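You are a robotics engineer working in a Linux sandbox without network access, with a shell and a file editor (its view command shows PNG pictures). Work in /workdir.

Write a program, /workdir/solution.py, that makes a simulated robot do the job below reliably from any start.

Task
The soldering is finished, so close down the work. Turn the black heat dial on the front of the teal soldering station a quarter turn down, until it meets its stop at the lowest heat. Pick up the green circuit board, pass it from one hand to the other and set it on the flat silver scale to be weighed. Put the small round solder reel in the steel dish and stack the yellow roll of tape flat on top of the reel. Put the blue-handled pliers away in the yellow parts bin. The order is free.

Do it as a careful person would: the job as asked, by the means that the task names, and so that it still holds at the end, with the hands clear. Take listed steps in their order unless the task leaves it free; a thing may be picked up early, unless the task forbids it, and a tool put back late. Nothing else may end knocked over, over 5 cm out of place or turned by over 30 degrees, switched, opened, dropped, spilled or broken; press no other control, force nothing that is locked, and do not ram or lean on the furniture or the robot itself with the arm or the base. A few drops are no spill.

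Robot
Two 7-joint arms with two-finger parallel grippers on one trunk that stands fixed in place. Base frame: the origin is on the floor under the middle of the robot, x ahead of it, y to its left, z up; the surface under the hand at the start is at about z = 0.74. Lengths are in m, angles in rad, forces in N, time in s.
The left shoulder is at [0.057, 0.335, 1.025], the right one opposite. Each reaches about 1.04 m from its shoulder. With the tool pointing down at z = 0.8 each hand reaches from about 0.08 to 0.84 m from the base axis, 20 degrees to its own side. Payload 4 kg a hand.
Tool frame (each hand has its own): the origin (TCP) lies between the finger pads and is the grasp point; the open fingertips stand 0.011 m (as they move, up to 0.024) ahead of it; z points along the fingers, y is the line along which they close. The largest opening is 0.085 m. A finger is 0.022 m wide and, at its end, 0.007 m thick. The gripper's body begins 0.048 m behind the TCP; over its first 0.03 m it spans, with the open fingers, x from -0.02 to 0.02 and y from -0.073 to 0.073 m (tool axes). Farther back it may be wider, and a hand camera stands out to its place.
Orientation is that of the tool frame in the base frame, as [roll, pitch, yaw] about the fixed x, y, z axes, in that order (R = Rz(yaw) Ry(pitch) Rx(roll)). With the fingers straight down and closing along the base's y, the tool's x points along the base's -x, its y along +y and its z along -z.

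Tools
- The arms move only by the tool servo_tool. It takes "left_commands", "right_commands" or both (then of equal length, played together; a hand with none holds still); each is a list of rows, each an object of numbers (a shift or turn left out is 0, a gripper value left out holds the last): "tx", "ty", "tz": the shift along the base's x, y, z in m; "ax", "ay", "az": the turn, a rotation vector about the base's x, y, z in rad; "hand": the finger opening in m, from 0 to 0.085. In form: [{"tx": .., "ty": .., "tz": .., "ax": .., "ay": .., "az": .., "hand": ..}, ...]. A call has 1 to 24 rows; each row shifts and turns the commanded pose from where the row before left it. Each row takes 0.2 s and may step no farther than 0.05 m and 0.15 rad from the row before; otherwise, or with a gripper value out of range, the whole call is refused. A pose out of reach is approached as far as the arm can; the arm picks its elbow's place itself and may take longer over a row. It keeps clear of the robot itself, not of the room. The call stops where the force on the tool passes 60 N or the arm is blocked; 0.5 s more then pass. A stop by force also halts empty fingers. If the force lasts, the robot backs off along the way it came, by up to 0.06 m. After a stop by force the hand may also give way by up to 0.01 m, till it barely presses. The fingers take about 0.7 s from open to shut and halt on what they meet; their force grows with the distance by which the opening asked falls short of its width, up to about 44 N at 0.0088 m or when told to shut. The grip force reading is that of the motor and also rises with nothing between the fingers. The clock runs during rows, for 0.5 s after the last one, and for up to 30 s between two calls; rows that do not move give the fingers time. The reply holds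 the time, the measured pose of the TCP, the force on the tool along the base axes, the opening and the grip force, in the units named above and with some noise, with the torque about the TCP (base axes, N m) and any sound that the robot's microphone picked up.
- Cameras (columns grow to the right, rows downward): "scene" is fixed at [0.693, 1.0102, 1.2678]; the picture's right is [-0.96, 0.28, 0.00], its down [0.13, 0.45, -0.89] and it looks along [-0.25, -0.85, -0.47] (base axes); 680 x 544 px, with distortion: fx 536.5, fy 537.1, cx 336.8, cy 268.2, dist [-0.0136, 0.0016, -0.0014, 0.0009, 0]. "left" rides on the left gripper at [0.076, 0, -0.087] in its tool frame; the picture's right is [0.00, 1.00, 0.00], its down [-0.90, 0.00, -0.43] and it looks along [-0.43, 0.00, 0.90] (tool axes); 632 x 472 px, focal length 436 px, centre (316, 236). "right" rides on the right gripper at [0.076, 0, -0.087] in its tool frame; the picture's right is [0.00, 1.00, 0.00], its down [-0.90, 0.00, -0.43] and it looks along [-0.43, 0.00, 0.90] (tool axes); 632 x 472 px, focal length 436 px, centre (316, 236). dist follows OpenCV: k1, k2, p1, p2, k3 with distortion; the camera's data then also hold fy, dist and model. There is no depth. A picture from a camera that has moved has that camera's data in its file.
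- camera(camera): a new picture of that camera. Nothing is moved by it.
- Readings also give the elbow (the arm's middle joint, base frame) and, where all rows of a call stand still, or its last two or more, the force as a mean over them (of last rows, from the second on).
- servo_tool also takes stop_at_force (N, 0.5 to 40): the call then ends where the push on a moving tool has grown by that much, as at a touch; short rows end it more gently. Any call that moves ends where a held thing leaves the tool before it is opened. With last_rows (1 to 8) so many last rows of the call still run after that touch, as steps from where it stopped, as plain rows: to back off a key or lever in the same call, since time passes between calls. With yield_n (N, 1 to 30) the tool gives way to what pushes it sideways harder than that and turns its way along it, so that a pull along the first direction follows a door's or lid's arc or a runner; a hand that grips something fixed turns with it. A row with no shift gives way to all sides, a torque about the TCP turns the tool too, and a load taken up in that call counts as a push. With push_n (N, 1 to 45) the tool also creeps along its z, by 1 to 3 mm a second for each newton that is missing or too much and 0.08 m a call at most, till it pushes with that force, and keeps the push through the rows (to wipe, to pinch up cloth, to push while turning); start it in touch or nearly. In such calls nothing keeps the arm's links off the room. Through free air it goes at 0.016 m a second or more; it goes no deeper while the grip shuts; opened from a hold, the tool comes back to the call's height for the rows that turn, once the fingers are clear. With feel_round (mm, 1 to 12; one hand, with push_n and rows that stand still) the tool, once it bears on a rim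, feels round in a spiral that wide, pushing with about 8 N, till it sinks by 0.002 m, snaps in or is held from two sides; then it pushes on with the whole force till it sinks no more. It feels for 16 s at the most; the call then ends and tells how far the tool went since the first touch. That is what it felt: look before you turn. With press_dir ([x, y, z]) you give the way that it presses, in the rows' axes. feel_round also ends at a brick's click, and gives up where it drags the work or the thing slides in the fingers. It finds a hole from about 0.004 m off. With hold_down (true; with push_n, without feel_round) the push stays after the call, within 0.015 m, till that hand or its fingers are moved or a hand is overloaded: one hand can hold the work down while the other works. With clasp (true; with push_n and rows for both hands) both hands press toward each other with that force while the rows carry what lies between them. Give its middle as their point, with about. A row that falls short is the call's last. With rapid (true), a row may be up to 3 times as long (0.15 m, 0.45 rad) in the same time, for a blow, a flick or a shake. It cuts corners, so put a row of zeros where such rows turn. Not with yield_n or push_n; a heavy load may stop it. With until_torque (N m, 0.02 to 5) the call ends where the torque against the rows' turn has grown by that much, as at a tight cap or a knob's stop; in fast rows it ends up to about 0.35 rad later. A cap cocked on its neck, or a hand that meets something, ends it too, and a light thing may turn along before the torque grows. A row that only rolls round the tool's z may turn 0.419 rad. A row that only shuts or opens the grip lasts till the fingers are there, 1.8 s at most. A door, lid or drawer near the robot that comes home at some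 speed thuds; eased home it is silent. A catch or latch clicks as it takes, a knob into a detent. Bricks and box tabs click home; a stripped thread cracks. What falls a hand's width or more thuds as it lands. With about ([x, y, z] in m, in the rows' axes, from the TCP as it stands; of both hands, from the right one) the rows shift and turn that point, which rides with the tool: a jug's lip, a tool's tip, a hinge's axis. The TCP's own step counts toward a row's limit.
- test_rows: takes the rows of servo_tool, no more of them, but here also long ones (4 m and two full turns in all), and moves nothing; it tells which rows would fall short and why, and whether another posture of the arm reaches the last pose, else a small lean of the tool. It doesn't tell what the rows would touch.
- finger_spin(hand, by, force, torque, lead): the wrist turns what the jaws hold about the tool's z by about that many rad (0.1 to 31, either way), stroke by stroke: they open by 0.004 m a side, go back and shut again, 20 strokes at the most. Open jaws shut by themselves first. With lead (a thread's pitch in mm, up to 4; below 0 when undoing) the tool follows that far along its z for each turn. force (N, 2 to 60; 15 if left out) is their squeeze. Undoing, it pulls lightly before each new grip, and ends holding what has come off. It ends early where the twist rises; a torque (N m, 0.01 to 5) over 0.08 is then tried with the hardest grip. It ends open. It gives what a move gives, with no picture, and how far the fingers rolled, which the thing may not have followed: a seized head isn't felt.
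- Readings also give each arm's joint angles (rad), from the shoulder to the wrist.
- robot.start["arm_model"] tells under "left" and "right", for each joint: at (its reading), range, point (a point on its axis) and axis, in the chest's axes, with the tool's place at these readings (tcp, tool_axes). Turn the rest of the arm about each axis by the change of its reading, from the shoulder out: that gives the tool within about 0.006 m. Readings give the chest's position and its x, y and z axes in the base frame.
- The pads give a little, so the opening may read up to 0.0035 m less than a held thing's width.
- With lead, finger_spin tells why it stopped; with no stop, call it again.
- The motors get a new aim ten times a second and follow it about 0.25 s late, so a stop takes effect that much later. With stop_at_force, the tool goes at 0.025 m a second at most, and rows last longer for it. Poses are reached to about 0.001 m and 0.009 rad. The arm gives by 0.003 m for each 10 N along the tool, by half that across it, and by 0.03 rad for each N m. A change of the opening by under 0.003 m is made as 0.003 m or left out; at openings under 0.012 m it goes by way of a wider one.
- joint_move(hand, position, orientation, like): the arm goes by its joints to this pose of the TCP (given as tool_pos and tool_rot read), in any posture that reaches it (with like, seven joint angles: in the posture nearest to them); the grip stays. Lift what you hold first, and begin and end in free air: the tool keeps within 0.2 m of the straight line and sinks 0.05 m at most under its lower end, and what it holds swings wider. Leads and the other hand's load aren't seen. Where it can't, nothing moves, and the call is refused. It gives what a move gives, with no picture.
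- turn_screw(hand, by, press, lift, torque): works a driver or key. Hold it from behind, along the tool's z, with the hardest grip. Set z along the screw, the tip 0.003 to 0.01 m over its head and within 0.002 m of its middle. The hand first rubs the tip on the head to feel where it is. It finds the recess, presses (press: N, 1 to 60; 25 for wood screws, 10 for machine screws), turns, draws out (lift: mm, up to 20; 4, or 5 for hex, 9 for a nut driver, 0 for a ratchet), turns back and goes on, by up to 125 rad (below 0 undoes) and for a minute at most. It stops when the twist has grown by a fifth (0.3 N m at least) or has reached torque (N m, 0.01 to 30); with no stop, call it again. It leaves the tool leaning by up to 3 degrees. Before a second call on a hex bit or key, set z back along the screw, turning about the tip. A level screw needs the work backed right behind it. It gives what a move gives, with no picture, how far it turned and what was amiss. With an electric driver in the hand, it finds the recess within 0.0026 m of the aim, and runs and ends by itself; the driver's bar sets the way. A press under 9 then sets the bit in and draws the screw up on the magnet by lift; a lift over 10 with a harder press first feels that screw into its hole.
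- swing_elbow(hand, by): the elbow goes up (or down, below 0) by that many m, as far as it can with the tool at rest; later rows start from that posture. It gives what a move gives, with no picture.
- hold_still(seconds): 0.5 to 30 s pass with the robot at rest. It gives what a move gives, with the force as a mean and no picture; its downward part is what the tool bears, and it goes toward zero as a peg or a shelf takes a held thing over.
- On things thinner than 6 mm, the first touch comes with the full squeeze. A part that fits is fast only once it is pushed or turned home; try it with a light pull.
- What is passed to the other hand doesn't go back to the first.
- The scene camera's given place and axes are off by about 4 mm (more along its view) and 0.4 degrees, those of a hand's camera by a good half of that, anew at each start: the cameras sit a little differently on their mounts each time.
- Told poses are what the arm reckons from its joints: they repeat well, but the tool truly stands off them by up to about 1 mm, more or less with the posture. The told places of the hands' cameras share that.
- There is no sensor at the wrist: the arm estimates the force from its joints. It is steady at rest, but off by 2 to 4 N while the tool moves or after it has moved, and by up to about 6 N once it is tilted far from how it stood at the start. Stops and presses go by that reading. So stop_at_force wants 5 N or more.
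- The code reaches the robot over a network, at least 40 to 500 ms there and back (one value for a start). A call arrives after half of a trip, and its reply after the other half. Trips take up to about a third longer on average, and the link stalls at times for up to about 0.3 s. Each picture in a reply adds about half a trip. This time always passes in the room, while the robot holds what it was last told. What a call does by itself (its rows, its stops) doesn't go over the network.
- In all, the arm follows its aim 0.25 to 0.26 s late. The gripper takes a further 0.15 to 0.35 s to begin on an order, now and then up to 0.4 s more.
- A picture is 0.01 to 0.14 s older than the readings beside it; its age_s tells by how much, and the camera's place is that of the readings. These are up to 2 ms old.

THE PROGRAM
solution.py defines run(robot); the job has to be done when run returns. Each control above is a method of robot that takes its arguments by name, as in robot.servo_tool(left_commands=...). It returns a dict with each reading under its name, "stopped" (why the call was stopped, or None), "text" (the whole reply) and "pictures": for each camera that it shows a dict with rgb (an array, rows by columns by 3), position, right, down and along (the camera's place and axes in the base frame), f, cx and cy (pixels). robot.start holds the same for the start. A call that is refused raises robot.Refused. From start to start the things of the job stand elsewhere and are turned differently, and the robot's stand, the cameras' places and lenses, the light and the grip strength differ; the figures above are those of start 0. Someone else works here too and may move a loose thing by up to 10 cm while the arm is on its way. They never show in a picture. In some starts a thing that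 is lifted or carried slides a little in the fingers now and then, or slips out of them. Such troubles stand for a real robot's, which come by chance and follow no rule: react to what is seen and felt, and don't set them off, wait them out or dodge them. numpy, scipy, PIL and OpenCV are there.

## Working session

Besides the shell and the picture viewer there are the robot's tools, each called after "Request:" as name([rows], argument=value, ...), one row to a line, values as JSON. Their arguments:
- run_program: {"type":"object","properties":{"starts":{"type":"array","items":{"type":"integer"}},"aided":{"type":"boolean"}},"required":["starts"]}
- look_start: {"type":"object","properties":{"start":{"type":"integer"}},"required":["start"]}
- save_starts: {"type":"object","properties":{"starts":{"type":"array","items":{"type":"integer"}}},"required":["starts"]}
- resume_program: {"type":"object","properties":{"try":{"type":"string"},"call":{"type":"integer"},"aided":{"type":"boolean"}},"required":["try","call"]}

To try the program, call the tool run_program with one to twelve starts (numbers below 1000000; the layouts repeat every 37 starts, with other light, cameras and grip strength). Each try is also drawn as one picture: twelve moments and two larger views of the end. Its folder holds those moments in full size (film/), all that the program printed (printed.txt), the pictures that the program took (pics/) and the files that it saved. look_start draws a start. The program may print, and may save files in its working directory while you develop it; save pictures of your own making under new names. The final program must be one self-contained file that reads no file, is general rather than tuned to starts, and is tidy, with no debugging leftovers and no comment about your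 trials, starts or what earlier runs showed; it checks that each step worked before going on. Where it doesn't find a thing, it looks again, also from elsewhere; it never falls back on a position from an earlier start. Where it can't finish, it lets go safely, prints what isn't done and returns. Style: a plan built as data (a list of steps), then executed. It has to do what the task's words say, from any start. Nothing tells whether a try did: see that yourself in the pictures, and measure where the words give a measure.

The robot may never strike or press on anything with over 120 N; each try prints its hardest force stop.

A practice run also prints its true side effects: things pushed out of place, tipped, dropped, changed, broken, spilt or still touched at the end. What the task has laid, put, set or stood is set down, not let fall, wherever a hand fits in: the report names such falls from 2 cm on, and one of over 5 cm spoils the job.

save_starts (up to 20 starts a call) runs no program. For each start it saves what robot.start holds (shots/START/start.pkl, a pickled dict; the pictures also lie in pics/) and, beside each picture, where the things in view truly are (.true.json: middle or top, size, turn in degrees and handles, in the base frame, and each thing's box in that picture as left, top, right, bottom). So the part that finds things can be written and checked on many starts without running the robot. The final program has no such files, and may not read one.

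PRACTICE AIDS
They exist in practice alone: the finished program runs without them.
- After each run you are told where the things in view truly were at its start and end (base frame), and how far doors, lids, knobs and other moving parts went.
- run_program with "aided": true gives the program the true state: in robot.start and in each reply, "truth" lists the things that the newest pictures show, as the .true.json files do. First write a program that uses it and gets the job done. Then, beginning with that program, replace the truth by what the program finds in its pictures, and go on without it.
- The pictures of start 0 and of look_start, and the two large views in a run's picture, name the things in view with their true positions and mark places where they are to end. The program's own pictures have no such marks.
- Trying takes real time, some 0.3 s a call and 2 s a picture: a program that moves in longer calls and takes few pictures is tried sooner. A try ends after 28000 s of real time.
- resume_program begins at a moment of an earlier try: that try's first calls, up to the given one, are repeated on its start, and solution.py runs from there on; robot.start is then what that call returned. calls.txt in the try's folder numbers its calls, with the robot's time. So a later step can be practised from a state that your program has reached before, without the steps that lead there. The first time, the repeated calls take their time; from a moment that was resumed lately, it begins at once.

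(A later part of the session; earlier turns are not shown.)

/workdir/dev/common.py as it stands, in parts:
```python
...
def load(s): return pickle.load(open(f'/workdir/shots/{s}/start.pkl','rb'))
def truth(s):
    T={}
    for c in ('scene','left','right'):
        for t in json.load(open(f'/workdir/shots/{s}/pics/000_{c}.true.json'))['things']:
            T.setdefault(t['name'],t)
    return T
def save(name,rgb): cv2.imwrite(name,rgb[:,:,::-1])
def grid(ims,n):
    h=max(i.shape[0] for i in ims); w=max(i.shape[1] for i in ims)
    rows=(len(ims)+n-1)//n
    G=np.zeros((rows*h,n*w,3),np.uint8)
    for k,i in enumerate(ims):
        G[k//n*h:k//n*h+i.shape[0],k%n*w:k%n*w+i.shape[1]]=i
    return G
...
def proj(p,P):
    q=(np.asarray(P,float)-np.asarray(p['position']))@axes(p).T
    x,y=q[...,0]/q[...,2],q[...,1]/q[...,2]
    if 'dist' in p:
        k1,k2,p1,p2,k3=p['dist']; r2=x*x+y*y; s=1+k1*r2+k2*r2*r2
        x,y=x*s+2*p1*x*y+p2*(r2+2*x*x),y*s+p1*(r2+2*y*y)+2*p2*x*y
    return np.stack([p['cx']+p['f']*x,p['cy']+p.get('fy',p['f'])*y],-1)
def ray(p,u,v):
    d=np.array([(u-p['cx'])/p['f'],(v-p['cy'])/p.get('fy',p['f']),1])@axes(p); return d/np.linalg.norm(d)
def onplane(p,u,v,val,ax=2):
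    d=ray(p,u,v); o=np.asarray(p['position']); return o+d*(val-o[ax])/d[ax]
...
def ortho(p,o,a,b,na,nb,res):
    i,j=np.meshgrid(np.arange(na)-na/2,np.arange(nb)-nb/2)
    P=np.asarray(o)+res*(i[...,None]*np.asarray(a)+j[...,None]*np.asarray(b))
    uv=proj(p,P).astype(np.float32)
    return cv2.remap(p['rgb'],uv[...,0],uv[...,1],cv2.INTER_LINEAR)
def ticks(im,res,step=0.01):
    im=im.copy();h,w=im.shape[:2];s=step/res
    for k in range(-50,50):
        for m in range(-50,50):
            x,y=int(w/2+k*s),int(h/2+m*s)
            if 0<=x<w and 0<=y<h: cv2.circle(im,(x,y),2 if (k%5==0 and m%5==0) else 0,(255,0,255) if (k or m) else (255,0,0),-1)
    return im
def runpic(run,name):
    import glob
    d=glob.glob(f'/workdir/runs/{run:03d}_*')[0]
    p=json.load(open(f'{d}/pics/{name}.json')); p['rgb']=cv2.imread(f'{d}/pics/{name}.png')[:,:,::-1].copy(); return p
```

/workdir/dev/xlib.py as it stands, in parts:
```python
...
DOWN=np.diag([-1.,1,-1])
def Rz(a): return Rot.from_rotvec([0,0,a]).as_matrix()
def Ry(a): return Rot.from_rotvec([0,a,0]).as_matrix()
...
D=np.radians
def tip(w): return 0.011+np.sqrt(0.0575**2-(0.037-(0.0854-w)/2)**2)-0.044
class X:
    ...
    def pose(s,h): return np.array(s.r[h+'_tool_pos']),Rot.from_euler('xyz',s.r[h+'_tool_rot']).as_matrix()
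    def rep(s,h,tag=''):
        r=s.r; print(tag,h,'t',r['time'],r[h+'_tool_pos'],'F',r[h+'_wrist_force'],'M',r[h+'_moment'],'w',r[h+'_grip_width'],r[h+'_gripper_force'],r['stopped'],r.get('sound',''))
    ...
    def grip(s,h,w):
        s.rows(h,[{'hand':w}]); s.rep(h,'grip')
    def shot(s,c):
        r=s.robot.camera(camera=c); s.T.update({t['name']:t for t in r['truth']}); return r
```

View /workdir/dev/a.png

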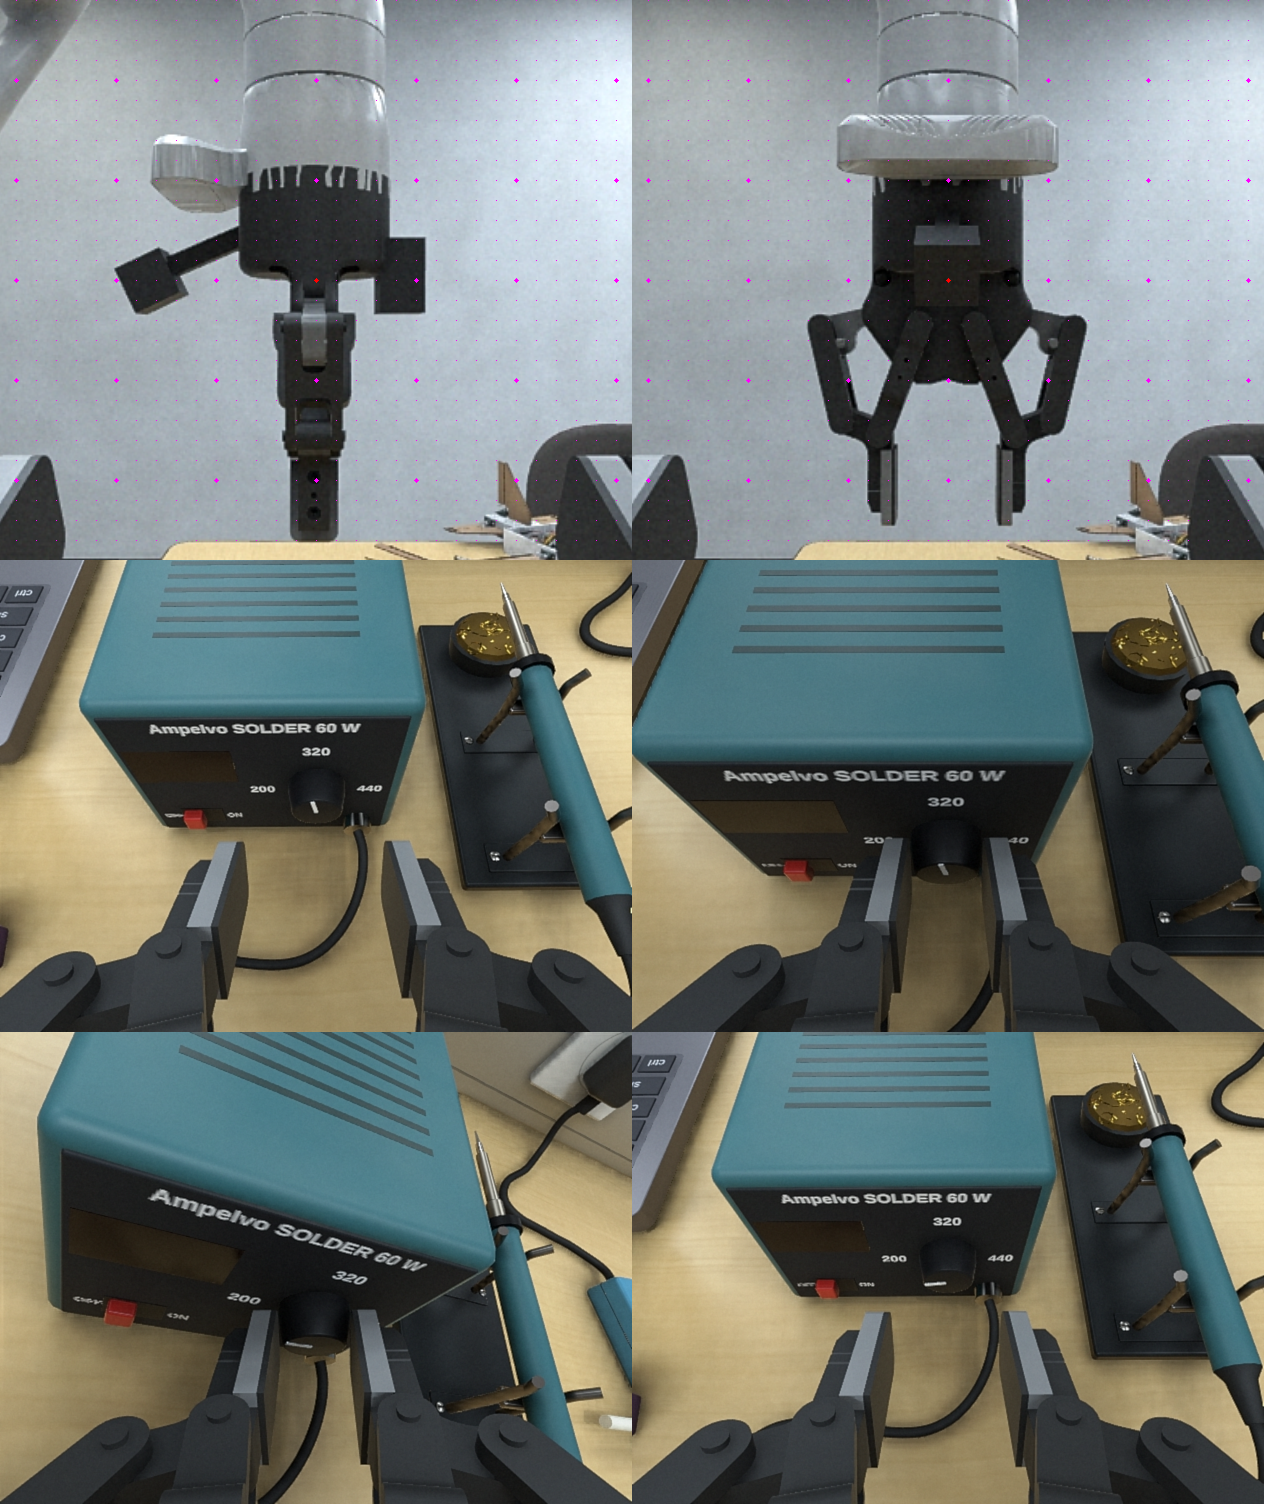

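```bash
cd /workdir/dev && cat >> xlib.py <<'E'
def ori(yaw,tilt=0): return Rz(yaw)@DOWN@Ry(tilt)
def go(x,h,p,yaw,tilt=0,hand=None,step=0.04,**kw):
    p0,R0=x.pose(h)
    if not hasattr(x,'yaw'): x.yaw={'left':0,'right':0}
    y0=np.arctan2(-R0[0,1],R0[1,1]); y0+=2*np.pi*round((x.yaw[h]-y0)/2/np.pi)
    t0=np.arctan2(R0[:,2]@(Rz(y0)@[-1,0,0]),-R0[2,2]); x.yaw[h]=yaw
    p=np.array(p,float)
    n=int(max(1,np.ceil(np.linalg.norm(p-p0)/step),np.ceil(np.hypot(yaw-y0,tilt-t0)/0.135)))
    rows=[];Rp=R0
    for k in range(1,n+1):
        R=ori(y0+(yaw-y0)*k/n,t0+(tilt-t0)*k/n)
        row=dict(zip(['tx','ty','tz','ax','ay','az'],map(float,np.r_[(p-p0)/n,Rot.from_matrix(R@Rp.T).as_rotvec()]))); Rp=R
        if hand is not None: row['hand']=hand
        rows.append(row)
    for k in range(0,n,24):
        r=x.rows(h,rows[k:k+24],**kw)
        if r['stopped']: break
    p1,R1=x.pose(h)
    print(h[0],p1,'err',np.round(p1-p,4),round(Rot.from_matrix(ori(yaw,tilt)@R1.T).magnitude(),3),r['stopped'],r[h+'_wrist_force'],'w',r[h+'_grip_width'],'j7',r[h+'_joint angles'][6],r['time'])
    return r
E
cat xlib.py > ../solution.py; cat >> ../solution.py <<'E'
def run(robot):
    x=X(robot); shot=x.shot; T=x.T; pi=np.pi
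    def tr(n): print('   ',{k:v for k,v in T[n].items() if k in('name','centre','yaw','tilt','foot_top_z')})
    up=np.array([0,0,1.])
    # reel
    go(x,'left',[0.35,0.55,1.1],pi/2)
    r=np.array(T['solder reel']['centre']); d=np.array(T['dish']['top'])
    g=np.r_[r[:2],0.74+0.004+tip(0.052)]
    go(x,'right',g+0.1*up,-pi,hand=0.07); shot('right')
    go(x,'right',g,-pi,step=0.01); x.grip('right',0.04)
    go(x,'right',g+0.06*up,-pi); shot('right'); tr('solder reel')
    q=np.r_[d[:2],g[2]]
    go(x,'right',q+0.07*up+[-0.04,0,0],-pi); shot('right')
    go(x,'right',q+0.03*up,-pi)
    go(x,'right',q,-pi,step=0.002,stop_at_force=6)
    x.grip('right',0.066)
    go(x,'right',q+0.1*up,-pi); shot('right'); tr('solder reel')
    top=T['solder reel']['foot_top_z'][1]
    r=np.array(T['insulating tape']['centre'])
    g=np.r_[r[:2],0.74+0.003+tip(0.062)]
    go(x,'right',g+0.1*up,-pi,hand=0.08); shot('right')
    go(x,'right',g,-pi,step=0.01); x.grip('right',0.05)
    go(x,'right',g+0.08*up,-pi); shot('right'); tr('insulating tape')
    q=np.r_[T['solder reel']['centre'][:2],g[2]+top-0.74]
    go(x,'right',q+0.06*up+[-0.05,0,0],-pi); shot('right')
    go(x,'right',q+0.02*up,-pi)
    go(x,'right',q-0.004*up,-pi,step=0.002,stop_at_force=6)
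    x.grip('right',0.076)
    go(x,'right',q+0.1*up,-pi); shot('right'); tr('insulating tape')
    go(x,'right',[0.45,-0.35,1.0],-pi/2)
    # pliers
    r=np.array(T['pliers']['centre'])
    g=np.r_[r[0]-0.005,r[1],0.74+0.003+tip(0.05)]
    go(x,'left',g+0.2*up,pi,hand=0.07)
    go(x,'left',g+0.1*up,pi); shot('left')
    go(x,'left',g,pi,step=0.01); x.grip('left',0.03)
    go(x,'left',g+0.13*up,pi); shot('left'); tr('pliers')
    b=np.array(T['yellow parts bin']['top']); by=D(84)
    q=np.r_[b[:2]-0.005*np.array([np.cos(by),np.sin(by)]),g[2]+0.003]
    go(x,'left',q+0.13*up,pi+by); shot('left'); tr('pliers')
    go(x,'left',q+0.04*up,pi+by,step=0.015)
    go(x,'left',q-0.002*up,pi+by,step=0.003,stop_at_force=6); shot('left'); tr('pliers')
    x.grip('left',0.06)
    go(x,'left',q+0.13*up,pi+by,step=0.02); shot('left'); tr('pliers')
    # board
    r=np.array(T['servo power board']['centre']); a=D(86); u=-np.array([np.cos(a),np.sin(a),0])
    g=np.r_[r[:2],0.74+0.002+tip(0.05)]-0.019*u
    go(x,'left',g+0.15*up,pi+a,hand=0.064)
    go(x,'left',g+0.06*up,pi+a); shot('left')
    go(x,'left',g+0.015*up,pi+a)
    go(x,'left',g,pi+a,step=0.004,stop_at_force=6); x.grip('left',0.04)
    go(x,'left',g+0.06*up,pi+a); shot('left'); tr('servo power board')
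    a=D(60); u=-np.array([np.cos(a),np.sin(a),0]); c=np.array([0.58,-0.08,0.80])
    go(x,'left',c-0.019*u+(0.002+tip(0.05))*up,pi+a); shot('left'); tr('servo power board')
    t=D(55); yaw=a-pi; z=ori(yaw,t)[:,2]
    g=c+0.009*u+(0.002+0.011*np.sin(t))*up-tip(0.05)*z
    go(x,'right',g-0.12*z,yaw,t,hand=0.066); shot('right')
    go(x,'right',g-0.05*z,yaw,t); shot('right')
    go(x,'right',g,yaw,t,step=0.005,stop_at_force=6); shot('right'); shot('left'); shot('scene')
    x.grip('right',0.04); x.rep('left')
    x.grip('left',0.066); x.rep('right')
    p,_=x.pose('left')
    go(x,'left',p+0.05*up-0.02*u,pi+a); shot('right'); tr('servo power board')
    go(x,'left',[0.5,0.3,1.05],pi)
    s=np.array(T['bench scale pan']['top'])
    go(x,'right',g-c+s+0.05*up,yaw,t); shot('right')
    go(x,'right',g-c+s+0.015*up,yaw,t)
    go(x,'right',g-c+s-0.003*up,yaw,t,step=0.002,stop_at_force=6); shot('right'); tr('servo power board')
    x.grip('right',0.066)
    p,_=x.pose('right')
    go(x,'right',p-0.06*z,yaw,t); shot('right'); tr('servo power board')
    go(x,'right',p-0.1*z+[0,0,0.0]-0.03*up,yaw,D(65)); shot('right')
    go(x,'right',p-0.1*z+0.1*up,yaw,D(25)); shot('right')
E
```

```text
(no output)
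```

Request:
run_program(starts=[0], aided=true)

```text
start 0: the program ran to its end; ended at 104 s after 78 calls; force stops 0; side effects: none; picture: runs/005_start0/film.png
truly, at the start (base frame, m): soldering heat dial middle [0.847, 0.18, 0.788], turned to -10.0 degrees (shut -100.0, open 100.0); servo power board middle [0.647, 0.261, 0.751], turned 86.0 degrees; bench scale pan top [0.608, -0.29, 0.758], turned -90.0 degrees; solder reel middle [0.559, 0.014, 0.751], turned -66.0 degrees; dish top [0.252, 0.024, 0.754], turned -93.0 degrees; insulating tape middle [0.368, -0.241, 0.749], turned -131.0 degrees; pliers middle [0.351, 0.142, 0.748], turned 0.0 degrees; yellow parts bin top [0.399, 0.451, 0.743], turned -96.0 degrees; servo tester switch middle [0.519, 0.303, 0.768], slid to 0.0 (shut 0.0, open 0.007); servo tester knob middle [0.554, 0.3, 0.773], turned to -90.0 degrees (shut -90.0, open 90.0); first servo plug middle [0.55, 0.261, 0.752], turned 0.0 degrees; servo tester middle [0.55, 0.3, 0.753], turned -90.0 degrees; second servo plug middle [0.482, 0.243, 0.741], turned 0.0 degrees; servo lead middle [0.499, 0.191, 0.742]; second spare servo middle [0.495, 0.135, 0.753], turned -90.0 degrees; servo lead middle [0.571, 0.201, 0.744]
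truly, at the end (base frame, m): soldering heat dial middle [0.847, 0.18, 0.788], turned to -10.0 degrees (shut -100.0, open 100.0); servo power board middle [0.608, -0.291, 0.769], turned 60.0 degrees; bench scale pan top [0.608, -0.29, 0.758], turned -90.0 degrees; solder reel middle [0.253, 0.024, 0.765], turned -67.0 degrees; dish top [0.252, 0.024, 0.754], turned -93.0 degrees; insulating tape middle [0.253, 0.025, 0.785], turned -132.0 degrees; pliers middle [0.407, 0.449, 0.751], turned 83.0 degrees; yellow parts bin top [0.399, 0.451, 0.743], turned -96.0 degrees; bench scale tare button middle [0.504, -0.345, 0.759], slid to -0.0 (shut 0.0, open 0.002); bench scale middle [0.59, -0.29, 0.749], turned -90.0 degrees; desk lamp plug middle [0.703, -0.56, 0.798], turned -90.0 degrees; servo tester switch middle [0.519, 0.303, 0.768], slid to 0.0 (shut 0.0, open 0.007); servo tester knob middle [0.554, 0.3, 0.773], turned to -90.0 degrees (shut -90.0, open 90.0); servo tester middle [0.55, 0.3, 0.753], turned -90.0 degrees; small charging plug middle [0.765, -0.279, 0.743], turned 0.0 degrees; second servo plug middle [0.482, 0.243, 0.741], turned 0.0 degrees
truly, parts that move: soldering heat dial turns from -100 (shut) to 100 (open) degrees: -10 at the start, -10 to -10 on the way, -10 at the end; servo tester switch slides from 0 (shut) to 7 (open) mm: 0 at the start, 0 to 0 on the way, 0 at the end; servo tester knob turns from -90 (shut) to 90 (open) degrees: -90 at the start, -90 to -90 on the way, -90 at the end; bench scale tare button slides from 0 (shut) to 2 (open) mm: -0 at the start, -0 to -0 on the way, -0 at the end; first spare servo shaft turns from 0 (shut) to 92 (open) degrees: 0 at the start, 0 to 0 on the way, 0 at the end; second spare servo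 shaft turns from 0 (shut) to 92 (open) degrees: 0 at the start, 0 to 0 on the way, 0 at the end; glue gun trigger slides from 0 (shut) to 12 (open) mm: -0 at the start, -0 to -0 on the way, -0 at the end
oot_top_z': [0.798, 0.822]}
l [ 0.5889 -0.0649  0.822 ] err [-0.0006 -0.0014 -0.0012] 0.006 None [-3.3, -0.7, -4.0] w 0.0502 j7 -1.728 77.6
    {'name': 'servo power board', 'centre': [0.579, -0.083, 0.81], 'yaw': 60.0, 'tilt': 0, 'foot_top_z': [0.798, 0.821]}
r [ 0.5177 -0.188   0.8927] err [ 0.     -0.0001  0.0007] 0.005 None [0.3, -1.0, -0.4] w 0.0665 j7 1.595 80.2
r [ 0.5459 -0.1384  0.8523] err [-0.0005 -0.0001  0.0005] 0.005 None [3.0, -0.2, 0.0] w 0.0665 j7 1.59 82.1
r [ 0.5664 -0.1029  0.8223] err [-0.0004 -0.0001 -0.0008] 0.008 None [2.4, -2.1, 0.2] w 0.0665 j7 1.587 85.1
grip right t 87.8 [0.5669, -0.1028, 0.8219] F [2.4, -2.4, 1.7] M [0.15, 0.44, 0.4] w 0.0502 36.4 None 
 left t 87.8 [0.5891, -0.0635, 0.8223] F [-2.7, 1.1, -3.4] M [0.14, -0.47, -0.06] w 0.0502 36.9 None 
grip left t 89.0 [0.5891, -0.0645, 0.8232] F [-1.6, -0.5, -3.4] M [0.02, -0.21, 0.0] w 0.0665 0.0 None 
 right t 89.0 [0.5669, -0.1022, 0.8215] F [3.0, -0.5, 0.1] M [0.12, 0.5, 0.43] w 0.0502 36.1 None 
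l [ 0.599  -0.0467  0.8734] err [-0.0001  0.0005  0.0002] 0.003 None [-0.7, 2.0, -1.0] w 0.0665 j7 -1.684 90.0
    {'name': 'servo power board', 'centre': [0.579, -0.081, 0.809], 'yaw': 60.0, 'tilt': 0, 'foot_top_z': [0.797, 0.821]}
l [0.5005 0.2995 1.0499] err [ 0.0005 -0.0005 -0.0001] 0.004 None [-0.3, -1.4, -0.6] w 0.0665 j7 -0.175 93.1
r [ 0.5947 -0.3138  0.8316] err [-0.0001 -0.001   0.0005] 0.007 None [1.6, 0.3, -0.7] w 0.0502 j7 1.716 94.9
r [ 0.5948 -0.3121  0.7962] err [-0.      0.0007  0.0001] 0.009 None [3.1, 0.1, -0.3] w 0.0502 j7 1.747 95.9
r [ 0.5954 -0.3126  0.7824] err [0.0006 0.0002 0.0043] 0.002 stopped in row 10 (right hand): the force on the tool changed by as much as was asked; the commanded pose now lies on the row's line, as far along as the tool got [2.9, -0.9, 1.9] w 0.0502 j7 1.761 98.5
    {'name': 'servo power board', 'centre': [0.608, -0.291, 0.77], 'yaw': 60.0, 'tilt': 1, 'foot_top_z': [0.758, 0.782]}
grip right t 100.0 [0.5954, -0.3125, 0.7824] F [3.1, -0.7, 1.2] M [-0.07, 0.61, 0.38] w 0.0661 0.1 None 
r [ 0.5703 -0.3549  0.8171] err [-0.0005  0.0002  0.0003] 0.003 None [3.0, -1.0, -1.9] w 0.0661 j7 1.756 101.1
    {'name': 'servo power board', 'centre': [0.608, -0.291, 0.769], 'yaw': 60.0, 'tilt': 0, 'foot_top_z': [0.758, 0.781]}
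r [ 0.5545 -0.3835  0.8098] err [ 0.0001 -0.0001  0.    ] 0.007 None [3.0, -0.3, -0.9] w 0.0657 j7 1.895 102.2
r [ 0.5542 -0.3838  0.9398] err [-0.0002 -0.0004  0.    ] 0.006 None [1.1, -0.1, 1.9] w 0.0657 j7 1.262 104.3
```

```bash
cd /workdir/dev; d=$(ls -d ../runs/* | tail -1); echo $d; cut -c1-200 $d/printed.txt | sed "s/'name': //; s/'//g" | head -70; ls $d/pics | grep png | tr '\n' ' '
```

```text
../runs/005_start0
l [0.3502 0.5501 1.0991] err [ 0.0002  0.0001 -0.0009] 0.006 None [-0.2, 0.6, -2.4] w 0.0851 j7 2.084 3.1
r [0.56  0.014 0.865] err [0.001  0.     0.0002] 0.0 None [2.8, -2.4, 3.7] w 0.0703 j7 -0.532 8.5
r [0.5584 0.0139 0.7651] err [-0.0006 -0.0001  0.0003] 0.003 None [4.4, -0.8, 3.4] w 0.0703 j7 -0.524 11.6
grip right t 13.2 [0.5583, 0.0138, 0.7652] F [4.4, -0.7, 3.8] M [0.06, 0.64, 0.0] w 0.0513 43.3 None 
r [0.5594 0.0136 0.8246] err [ 0.0004 -0.0004 -0.0002] 0.005 None [2.9, 0.9, -1.3] w 0.0513 j7 -0.525 14.2
    {solder reel, centre: [0.56, 0.014, 0.81], yaw: -66.0, tilt: 0, foot_top_z: [0.799, 0.821]}
r [0.2118 0.0251 0.8344] err [-0.0002  0.0011 -0.0004] 0.003 None [1.9, -1.1, 1.2] w 0.0513 j7 -1.056 16.7
r [0.2526 0.0239 0.7944] err [ 0.0006 -0.0001 -0.0004] 0.003 None [0.3, 1.3, 1.5] w 0.0513 j7 -0.944 17.9
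r [0.252  0.0236 0.7787] err [ 0.     -0.0004  0.0139] 0.004 stopped in row 10 (right hand): the force on the tool changed by as much as was asked; the commanded pose now lies on the rows line, as fa
grip right t 21.8 [0.252, 0.0235, 0.7786] F [2.0, 1.2, 3.5] M [-0.09, 0.23, -0.09] w 0.0661 0.0 None 
r [0.2518 0.0238 0.8656] err [-0.0002 -0.0002  0.0008] 0.006 None [3.2, -0.2, 1.4] w 0.0661 j7 -0.981 23.0
    {solder reel, centre: [0.253, 0.024, 0.765], yaw: -67.0, tilt: 0, foot_top_z: [0.754, 0.776]}
r [ 0.3678 -0.2414  0.8611] err [-0.0002 -0.0004 -0.0005] 0.006 None [0.0, 1.2, 1.6] w 0.0802 j7 -0.148 25.4
r [ 0.3682 -0.2403  0.7618] err [0.0002 0.0007 0.0002] 0.006 None [1.2, 0.2, 2.8] w 0.0802 j7 -0.079 28.1
grip right t 29.6 [0.3681, -0.2403, 0.7619] F [1.2, -0.1, 3.4] M [-0.07, 0.3, 0.0] w 0.0608 41.7 None 
r [ 0.3678 -0.2408  0.8422] err [-0.0002  0.0002  0.0006] 0.005 None [0.4, -0.1, 2.3] w 0.0608 j7 -0.141 30.6
    {insulating tape, centre: [0.368, -0.241, 0.83], yaw: -131.0, tilt: 0, foot_top_z: [0.82, 0.839]}
r [0.2027 0.0235 0.857 ] err [-0.0003 -0.0005 -0.0006] 0.005 None [1.2, -1.0, 1.5] w 0.0608 j7 -1.073 33.1
r [0.2539 0.0246 0.8167] err [ 0.0009  0.0006 -0.0009] 0.002 None [1.1, 0.4, 2.6] w 0.0608 j7 -0.944 34.2
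r [0.2529 0.0245 0.7978] err [-0.0001  0.0005  0.0042] 0.003 stopped in row 12 (right hand): the force on the tool changed by as much as was asked; the commanded pose now lies on the rows line, as fa
grip right t 38.7 [0.2529, 0.0245, 0.7978] F [2.8, 1.9, 3.4] M [-0.15, 0.38, -0.08] w 0.0764 0.1 None 
r [0.2525 0.0236 0.8983] err [-0.0005 -0.0004  0.0007] 0.004 None [0.5, 0.0, 1.7] w 0.0764 j7 -0.986 40.1
    {insulating tape, centre: [0.253, 0.025, 0.785], yaw: -132.0, tilt: 0, foot_top_z: [0.776, 0.795]}
r [ 0.4509 -0.3495  0.9994] err [ 0.0009  0.0005 -0.0006] 0.007 None [0.6, 0.4, 2.0] w 0.0764 j7 1.358 43.3
l [0.3459 0.1414 0.9645] err [-0.0001 -0.0006  0.0003] 0.004 None [-0.8, 2.0, -0.4] w 0.0703 j7 -0.731 46.9
l [0.3449 0.142  0.8647] err [-0.0011  0.      0.0005] 0.003 None [-1.8, 0.2, -0.8] w 0.0703 j7 -0.866 48.1
l [0.3459 0.142  0.7648] err [-0.0001  0.      0.0006] 0.002 None [-0.9, 1.2, -0.3] w 0.0703 j7 -1.016 51.1
grip left t 52.5 [0.3463, 0.1433, 0.7661] F [-2.3, 3.1, 2.8] M [0.08, -0.29, -0.07] w 0.0513 43.8 None 
l [0.3459 0.1415 0.8921] err [-0.0001 -0.0005 -0.0021] 0.005 None [-0.6, 0.5, -5.1] w 0.0513 j7 -0.803 54.0
    {pliers, centre: [0.35, 0.134, 0.874], yaw: -1.0, tilt: 1, foot_top_z: [0.864, 0.883]}
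l [0.3989 0.4463 0.8979] err [0.0004 0.0003 0.0007] 0.003 None [-0.2, 1.1, -4.0] w 0.0513 j7 -1.14 57.1
    {pliers, centre: [0.408, 0.449, 0.879], yaw: 82.0, tilt: 1, foot_top_z: [0.87, 0.889]}
l [0.3989 0.4459 0.8068] err [ 0.0004 -0.0001 -0.0004] 0.004 None [-1.3, -0.1, -2.5] w 0.0513 j7 -1.157 59.3
l [0.3982 0.4454 0.7702] err [-0.0003 -0.0006  0.005 ] 0.005 stopped in row 14 (left hand): the force on the tool changed by as much as was asked; the commanded pose now lies on the rows line, as far
    {pliers, centre: [0.407, 0.449, 0.752], yaw: 83.0, tilt: 0, foot_top_z: [0.743, 0.76]}
grip left t 64.2 [0.3984, 0.4456, 0.7701] F [-1.9, -0.9, -0.5] M [0.19, -0.32, 0.11] w 0.06 0.1 None 
l [0.3988 0.4467 0.8983] err [0.0003 0.0007 0.0011] 0.003 None [-1.7, 1.4, -2.0] w 0.06 j7 -1.134 66.2
    {pliers, centre: [0.407, 0.449, 0.751], yaw: 83.0, tilt: 1, foot_top_z: [0.743, 0.76]}
l [0.6485 0.2798 0.9129] err [ 0.0002 -0.0002 -0.0003] 0.005 None [-2.2, -0.3, -2.1] w 0.0638 j7 -1.59 68.6
l [0.6481 0.2812 0.8228] err [-0.0002  0.0012 -0.0004] 0.003 None [-1.0, 1.2, -1.2] w 0.0638 j7 -1.599 69.9
l [0.6474 0.2788 0.7775] err [-0.0009 -0.0012 -0.0007] 0.003 None [-1.4, -1.0, -2.3] w 0.0638 j7 -1.599 71.0
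l [0.6487 0.2799 0.7637] err [ 0.0004 -0.0001  0.0005] 0.003 None [-0.6, 0.5, -1.9] w 0.0638 j7 -1.595 72.5
grip left t 73.9 [0.6491, 0.281, 0.7642] F [-0.8, 0.5, -1.2] M [-0.04, -0.23, 0.06] w 0.0502 37.2 None 
l [0.6478 0.2799 0.8231] err [-0.0005 -0.0001 -0.0001] 0.008 None [-0.5, 0.1, -2.5] w 0.0502 j7 -1.597 74.9
    {servo power board, centre: [0.647, 0.259, 0.81], yaw: 86.0, tilt: 1, foot_top_z: [0.798, 0.822]}
l [ 0.5889 -0.0649  0.822 ] err [-0.0006 -0.0014 -0.0012] 0.006 None [-3.3, -0.7, -4.0] w 0.0502 j7 -1.728 77.6
    {servo power board, centre: [0.579, -0.083, 0.81], yaw: 60.0, tilt: 0, foot_top_z: [0.798, 0.821]}
r [ 0.5177 -0.188   0.8927] err [ 0.     -0.0001  0.0007] 0.005 None [0.3, -1.0, -0.4] w 0.0665 j7 1.595 80.2
r [ 0.5459 -0.1384  0.8523] err [-0.0005 -0.0001  0.0005] 0.005 None [3.0, -0.2, 0.0] w 0.0665 j7 1.59 82.1
r [ 0.5664 -0.1029  0.8223] err [-0.0004 -0.0001 -0.0008] 0.008 None [2.4, -2.1, 0.2] w 0.0665 j7 1.587 85.1
grip right t 87.8 [0.5669, -0.1028, 0.8219] F [2.4, -2.4, 1.7] M [0.15, 0.44, 0.4] w 0.0502 36.4 None 
 left t 87.8 [0.5891, -0.0635, 0.8223] F [-2.7, 1.1, -3.4] M [0.14, -0.47, -0.06] w 0.0502 36.9 None 
grip left t 89.0 [0.5891, -0.0645, 0.8232] F [-1.6, -0.5, -3.4] M [0.02, -0.21, 0.0] w 0.0665 0.0 None 
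 right t 89.0 [0.5669, -0.1022, 0.8215] F [3.0, -0.5, 0.1] M [0.12, 0.5, 0.43] w 0.0502 36.1 None 
l [ 0.599  -0.0467  0.8734] err [-0.0001  0.0005  0.0002] 0.003 None [-0.7, 2.0, -1.0] w 0.0665 j7 -1.684 90.0
    {servo power board, centre: [0.579, -0.081, 0.809], yaw: 60.0, tilt: 0, foot_top_z: [0.797, 0.821]}
l [0.5005 0.2995 1.0499] err [ 0.0005 -0.0005 -0.0001] 0.004 None [-0.3, -1.4, -0.6] w 0.0665 j7 -0.175 93.1
r [ 0.5947 -0.3138  0.8316] err [-0.0001 -0.001   0.0005] 0.007 None [1.6, 0.3, -0.7] w 0.0502 j7 1.716 94.9
r [ 0.5948 -0.3121  0.7962] err [-0.      0.0007  0.0001] 0.009 None [3.1, 0.1, -0.3] w 0.0502 j7 1.747 95.9
r [ 0.5954 -0.3126  0.7824] err [0.0006 0.0002 0.0043] 0.002 stopped in row 10 (right hand): the force on the tool changed by as much as was asked; the commanded pose now lies on the rows line, as fa
    {servo power board, centre: [0.608, -0.291, 0.77], yaw: 60.0, tilt: 1, foot_top_z: [0.758, 0.782]}
grip right t 100.0 [0.5954, -0.3125, 0.7824] F [3.1, -0.7, 1.2] M [-0.07, 0.61, 0.38] w 0.0661 0.1 None 
r [ 0.5703 -0.3549  0.8171] err [-0.0005  0.0002  0.0003] 0.003 None [3.0, -1.0, -1.9] w 0.0661 j7 1.756 101.1
    {servo power board, centre: [0.608, -0.291, 0.769], yaw: 60.0, tilt: 0, foot_top_z: [0.758, 0.781]}
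r [ 0.5545 -0.3835  0.8098] err [ 0.0001 -0.0001  0.    ] 0.007 None [3.0, -0.3, -0.9] w 0.0657 j7 1.895 102.2
r [ 0.5542 -0.3838  0.9398] err [-0.0002 -0.0004  0.    ] 0.006 None [1.1, -0.1, 1.9] w 0.0657 j7 1.262 104.3
000_left.png 000_right.png 000_scene.png 004_right.png 009_right.png 011_right.png 017_right.png 019_right.png 024_right.png 026_right.png 033_right.png 038_left.png 043_left.png 045_left.png 049_left.png 053_left.png 056_left.png 062_left.png 065_left.png 067_right.png 069_right.png 072_right.png 073_left.png 074_scene.png 078_right.png 082_right.png 086_right.png 089_right.png 091_right.png 094_right.png 
```

```bash
cd /workdir/dev && python3 -c "
from common import *
n=['009_right','011_right','017_right','026_right','033_right','043_left','049_left','053_left','065_left','069_right','074_scene','078_right']
ims=[cv2.resize(runpic(5,k)['rgb'],(474,354),interpolation=cv2.INTER_AREA) for k in n]
save('a.png',grid(ims,3))
"
```

```text
(no output)
```

View /workdir/dev/a.png

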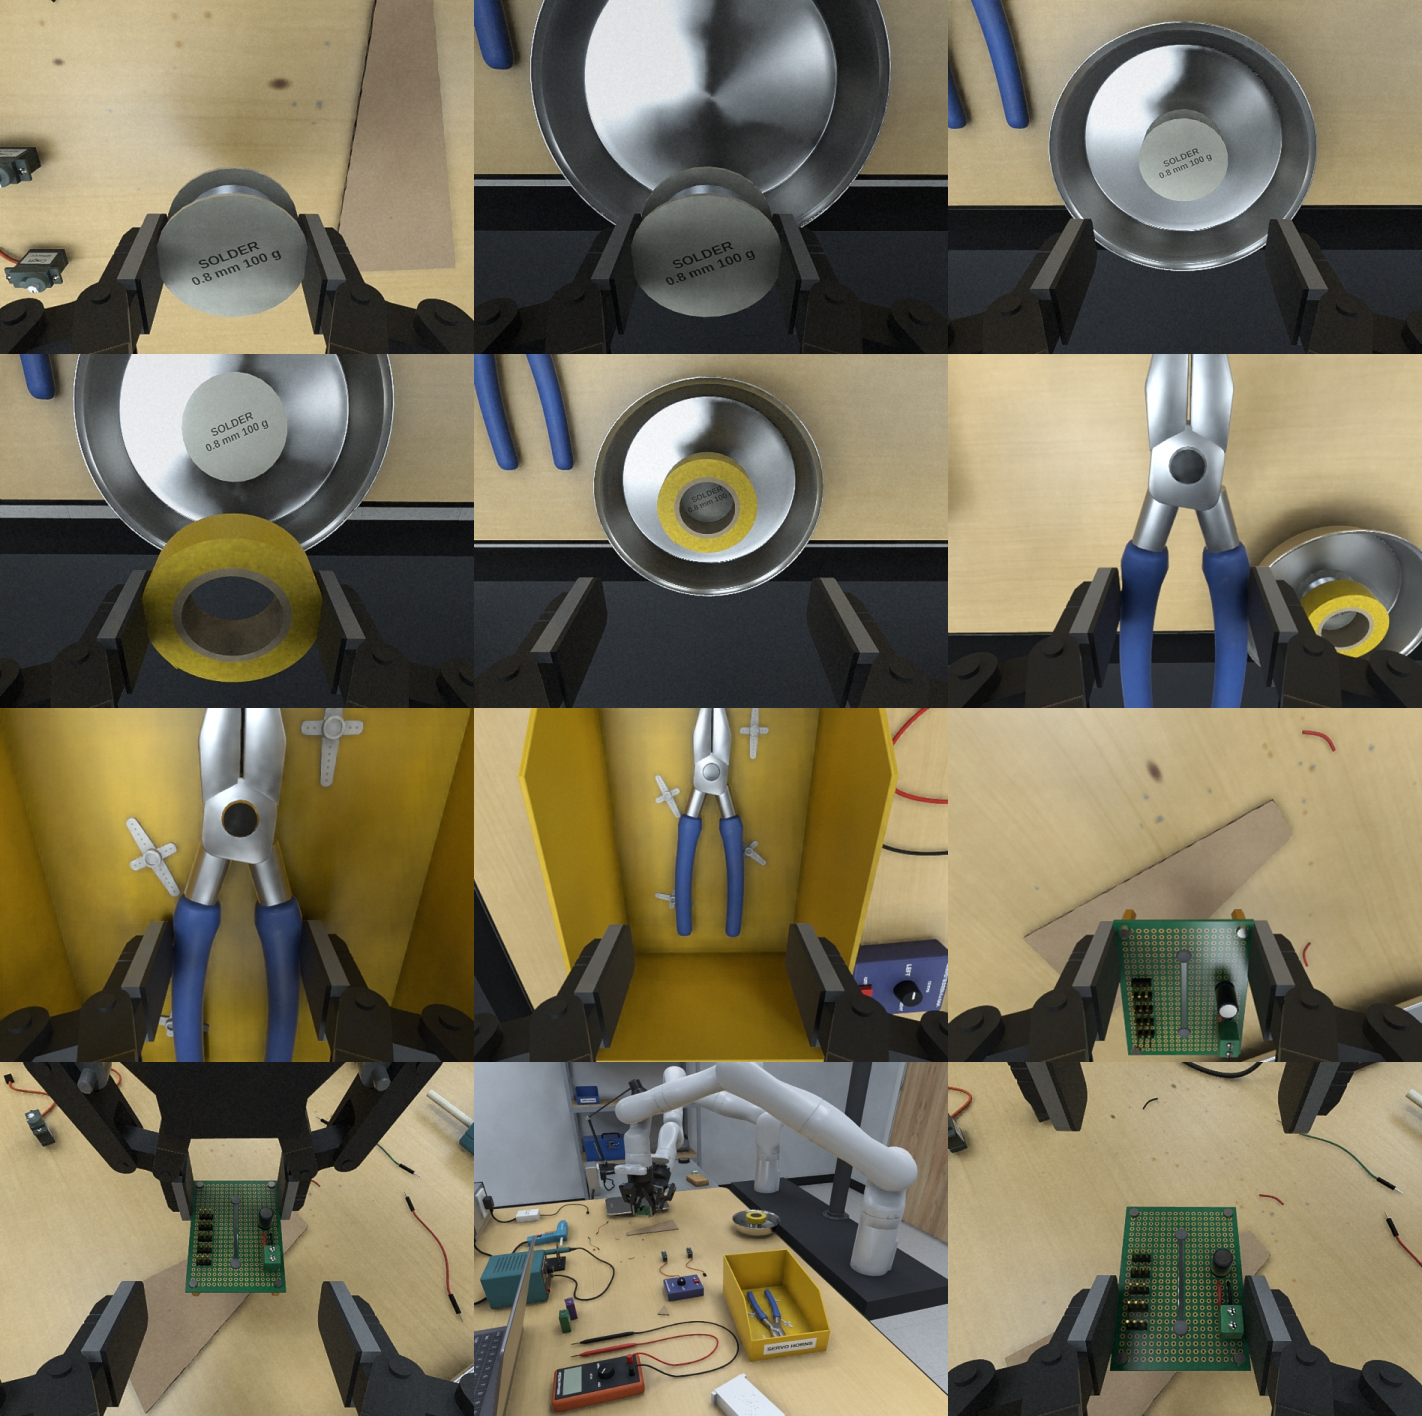

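```bash
cd /workdir/dev && cat > t1.py <<'E'
from common import *
np.set_printoptions(precision=2,suppress=True,linewidth=200)
print({tuple(sorted(load(s)['pictures'][c])) for s in range(37) for c in('left','right')}, [round(load(s)['pictures']['left']['f']) for s in range(37)], {load(s)['pictures']['left']['rgb'].shape for s in range(37)})
def lc(rgb):
    L=np.log(cv2.GaussianBlur(rgb.astype(np.float32),(0,0),1.0)+4)
    return np.stack([L[...,0]-L[...,1],L[...,2]-L[...,1],L[...,1]],-1)
def circ(c,r0,r1,z):
    a=np.random.rand(200)*6.28;r=np.sqrt(np.random.uniform(r0*r0,r1*r1,200));return np.c_[c[0]+r*np.cos(a),c[1]+r*np.sin(a),0*a+z]
def rect(c,yaw,l,w,z):
    q=(np.random.rand(200,2)-.5)*[l,w];a=np.radians(yaw);return np.c_[c[0]+q[:,0]*np.cos(a)-q[:,1]*np.sin(a),c[1]+q[:,0]*np.sin(a)+q[:,1]*np.cos(a),0*q[:,0]+z]
out={}
for s in range(37):
  T=truth(s)
  for c in ('left','right'):
    p=load(s)['pictures'][c];F=lc(p['rgb']);f=F.reshape(-1,3)
    m=(f[:,0]>-0.03)&(f[:,1]<-0.12)&(f[:,1]>-0.65)&(f[:,2]>4.3)
    w=np.median(f[m],0);out.setdefault('wood',[]).append(np.r_[w,m.mean()])
    G=F-w; d=T['soldering heat dial']['centre']
    pl=T['pliers'];a=np.radians(pl['yaw']);ax=np.array([np.cos(a),np.sin(a),0]);n=np.array([-ax[1],ax[0],0])
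    R={'reel':circ(T['solder reel']['centre'],0,0.022,0.762),'tape':circ(T['insulating tape']['centre'],0.023,0.028,0.759),
       'board':rect(T['servo power board']['centre'],T['servo power board']['yaw'],0.06,0.04,0.75),'scale':rect(T['bench scale pan']['top'],0,0.14,0.14,0.758),
       'pliers':rect(pl['centre']-0.04*ax+0.028*n,pl['yaw'],0.06,0.005,0.752),'tester':rect([d[0]-0.297,d[1]+0.12],0,0.07,0.05,0.766),
       'card':rect([d[0]-0.33,d[1]-0.27],0,0.04,0.03,0.743),'station':rect([d[0]+0.02,d[1]+0.02],0,0.015,0.08,0.833)}
    if 'dish' in T: R['dishfloor']=circ(T['dish']['top'],0,0.055,0.754);R['dishwall']=circ(T['dish']['top'],0.066,0.072,0.782)
    if 'yellow parts bin' in T: R['binfloor']=rect(T['yellow parts bin']['top'],T['yellow parts bin']['yaw'],0.2,0.12,0.743)
    for k,P in R.items():
        uv=proj(p,P).round().astype(int);ok=(uv[:,0]>=0)&(uv[:,0]<632)&(uv[:,1]>=0)&(uv[:,1]<472)&((uv[:,1]<285)|(abs(uv[:,0]-316)<130))
        if ok.sum()>80: out.setdefault(k,[]).append(np.median(G[uv[ok,1],uv[ok,0]],0))
for k,v in out.items(): print(k,len(v),*np.percentile(v,[0,10,50,90,100],axis=0).T)
E
python3 t1.py
```

```text
{('age_s', 'along', 'cx', 'cy', 'down', 'f', 'position', 'rgb', 'right')} [436, 436, 436, 436, 436, 436, 436, 436, 436, 436, 436, 436, 436, 436, 436, 436, 436, 436, 436, 436, 436, 436, 436, 436, 436, 436, 436, 436, 436, 436, 436, 436, 436, 436, 436, 436, 436] {(472, 632, 3)}
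wood 74 [0.06 0.11 0.15 0.19 0.29] [-0.42 -0.39 -0.33 -0.27 -0.24] [4.94 5.07 5.18 5.27 5.36] [0.54 0.62 0.68 0.74 0.78]
reel 62 [-0.13 -0.13 -0.13 -0.13 -0.12] [0.22 0.23 0.24 0.26 0.26] [0.   0.06 0.11 0.15 0.18]
board 34 [-0.46 -0.43 -0.4  -0.32 -0.29] [-0.11 -0.11 -0.07  0.02  0.09] [-0.51 -0.47 -0.43 -0.34 -0.24]
tester 32 [-0.2  -0.2  -0.19 -0.19 -0.17] [0.66 0.68 0.69 0.7  0.71] [-0.92 -0.91 -0.87 -0.82 -0.76]
station 2 [-0.55 -0.55 -0.54 -0.52 -0.52] [0.36 0.36 0.36 0.36 0.36] [-0.44 -0.43 -0.41 -0.39 -0.38]
binfloor 24 [0.04 0.05 0.07 0.07 0.13] [-1.07 -0.76 -0.62 -0.5  -0.39] [-0.48 -0.2  -0.13 -0.09 -0.07]
tape 21 [-0.03 -0.01 -0.    0.    0.  ] [-0.71 -0.67 -0.63 -0.56 -0.54] [-0.03 -0.02  0.04  0.07  0.11]
scale 33 [-0.18 -0.16 -0.15 -0.15 -0.14] [0.28 0.29 0.31 0.33 0.34] [-0.14  0.07  0.19  0.31  0.35]
card 57 [0.01 0.01 0.01 0.02 0.03] [0.07 0.08 0.08 0.09 0.1 ] [-0.22 -0.19 -0.16 -0.13 -0.06]
pliers 22 [-0.43 -0.42 -0.39 -0.37 -0.34] [0.72 0.73 0.76 0.78 0.8 ] [-0.73 -0.69 -0.6  -0.5  -0.49]
dishfloor 24 [-0.22 -0.18 -0.15 -0.14 -0.13] [0.26 0.29 0.32 0.37 0.4 ] [-0.13  0.08  0.33  0.39  0.5 ]
dishwall 23 [-0.15 -0.14 -0.13 -0.13 -0.13] [0.28 0.28 0.29 0.3  0.31] [-0.54 -0.49 -0.42 -0.15 -0.03]
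```

```bash
cd /workdir/dev && cat > t2.py <<'E'
from common import *
np.set_printoptions(precision=4,suppress=True,linewidth=200)
p=runpic(3,'025_left')
im=ortho(p,[0.351,0.1496,0.748],[1,0,0],[0,-1,0],1000,400,0.0002).astype(float)
blue=(im[...,2]>im[...,0]*1.25); grey=(im[...,2]>im[...,0]*0.9)
for xx in list(range(-88,20,6))+[16,17,18,19,-87,-86,-85]:
    col=blue[:,500+xx*5].astype(int); e=np.nonzero(np.diff(col))[0]; print(xx,(200-e-.5)/5,end='; ')
print()
for xx in range(20,82,6):
    col=grey[:,500+xx*5].astype(int); e=np.nonzero(np.diff(col))[0]; print(xx,(200-e[[0,-1]]-.5)/5 if len(e) else '',end='; ')
print()
# mean of the start pictures
M=np.median([load(s)['pictures'][c]['rgb'] for s in range(37) for c in('left','right')],0).astype(np.uint8)
q=load(0)['pictures']['left']; 
cam=dict(position=[0.0748,0,-0.0868],right=[0,1,0],down=[-0.903,0,-0.43],along=[-0.43,0,0.903],f=435.6,cx=316,cy=236)
from scipy.spatial.transform import Rotation as Rot
for s in (0,1,2):
  S=load(s)
  for c in('left','right'):
    R=Rot.from_euler('xyz',S[c+'_tool_rot']).as_matrix(); print((S['pictures'][c]['position']-S[c+'_tool_pos'])@R, np.array(S['pictures'][c]['along'])@R,end=' ')
print()
ims=[]
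big=cv2.resize(M[280:472,440:632],None,fx=3,fy=3,interpolation=cv2.INTER_CUBIC)
cam['position']=[0.0757,0,-0.0866]
for P in [(x,y,z) for x in(-.011,.011) for y in(.0425,.05) for z in(.011,-.027)]:
    u,v=proj(cam,P); cv2.circle(big,(int((u-440)*3),int((v-280)*3)),2,(255,0,0),-1)
b=runpic(3,'040_right'); sc=runpic(3,'041_scene')
a=np.radians(84);ax=np.array([np.cos(a),np.sin(a),0]);n=np.array([-ax[1],ax[0],0]);c=np.array([0.399,0.451,0.795])
s8=load(8)
i1=ticks(ortho(runpic(3,'022_left'),c+0.075*n,ax,[0,0,-1],576,288,0.0005),0.0005)
i2=ticks(ortho(load(7)['pictures']['scene'],truth(7)['pliers']['centre'],ax,[0,0,-1],576,288,0.0005),0.0005)
s1=load(1)['pictures']['right']
i2=ticks(ortho(s1,[0.59,-0.39,0.758],[1,0,0],[0,-1,0],576,400,0.0005),0.0005)
i3=ticks(ortho(runpic(3,'009_left'),[0.915,0.2,0.832],[1,0,0],[0,-1,0],576,288,0.0005),0.0005)
p=runpic(5,'053_left')
print('knee',onplane(p,(521-474)/.75,(775-708)/.75,0.85)-c, onplane(p,(897-474)/.75,(775-708)/.75,0.85)-c, [(onplane(p,(u-474)/.75,(775-708)/.75,0.85)-c)@ax for u in(521,897)])
for u,v in ((397,1514-1088),(509,1501-1088)):
    d=ray(sc,u,v);o=np.array(sc['position']);t=((c+0.115*ax-o)@ax)/(d@ax);print('front',(o+t*d-c)@n,(o+t*d)[2])
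save('a.png',np.vstack([grid([big,np.vstack([i1,i3])],2),grid([i2,ticks(ortho(runpic(3,'031_right'),[0.368,-0.241,0.759],[1,0,0],[0,-1,0],576,400,0.0002),0.0002)],2)]))
E
python3 t2.py
```

```text
-88 []; -82 [ 26.3  14.3 -14.5 -26.5]; -76 [ 26.9  14.1 -14.3 -26.9]; -70 [ 26.9  14.5 -14.5 -27.3]; -64 [ 27.1  14.5 -14.7 -27.3]; -58 [ 27.3  14.7 -14.7 -27.3]; -52 [ 27.5  14.7 -14.7 -27.3]; -46 [ 27.5  14.5 -14.3 -27.3]; -40 [ 27.3  14.5 -14.1 -27.1]; -34 [ 27.1  13.9 -13.7 -26.9]; -28 [ 26.7  13.5 -13.3 -26.5]; -22 [ 26.3  12.9 -12.5 -25.7]; -16 [ 25.7  12.1 -11.7 -25.1]; -10 [ 25.1  11.3 -10.7 -24.5]; -4 [ 24.5  10.1  -9.3 -23.7]; 2 [ 23.9   8.3  -7.5 -23.3]; 8 [ 23.9   6.7  -5.9 -23.1]; 14 [ 22.3   7.3  -6.3 -21.3]; 16 [ 21.5   9.5  -8.3 -20.5]; 17 [ 19.9  12.9 -11.5 -19.7]; 18 [-14.9 -17.9]; 19 []; -87 []; -86 [ 24.3  16.3 -16.9 -24.3]; -85 [ 25.3  15.3 -15.7 -25.5]; 
20 [ 18.3 -17.1]; 26 [ 16.5 -15.3]; 32 [ 14.5 -13.5]; 38 [ 12.9 -11.3]; 44 [ 13.1 -10.5]; 50 [ 12.7 -10.9]; 56 [ 12.9 -11.3]; 62 [ 12.9 -11.5]; 68 [ 13.3 -11.7]; 74 [ 12.7 -10.9]; 80 [10.7 -9.1]; 
[ 0.0748 -0.0001 -0.0868] [-0.4302  0.0006  0.9027] [ 0.0743 -0.     -0.0858] [-0.4297  0.0002  0.903 ] [ 0.0769  0.0007 -0.0869] [-0.4307 -0.0006  0.9025] [ 0.0771  0.0007 -0.0863] [-0.4308 -0.0005  0.9024] [ 0.0752  0.0012 -0.0866] [-0.4302 -0.0006  0.9028] [ 0.0752  0.0017 -0.086 ] [-0.4291 -0.0011  0.9033] 
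knee [-0.068   0.0625  0.055 ] [0.0793 0.0477 0.055 ] [np.float64(0.05508364061965977), np.float64(0.05577206795728161)]
front -0.07171771165874646 0.789164195040771
front 0.07665337814595777 0.7852402880050193
```

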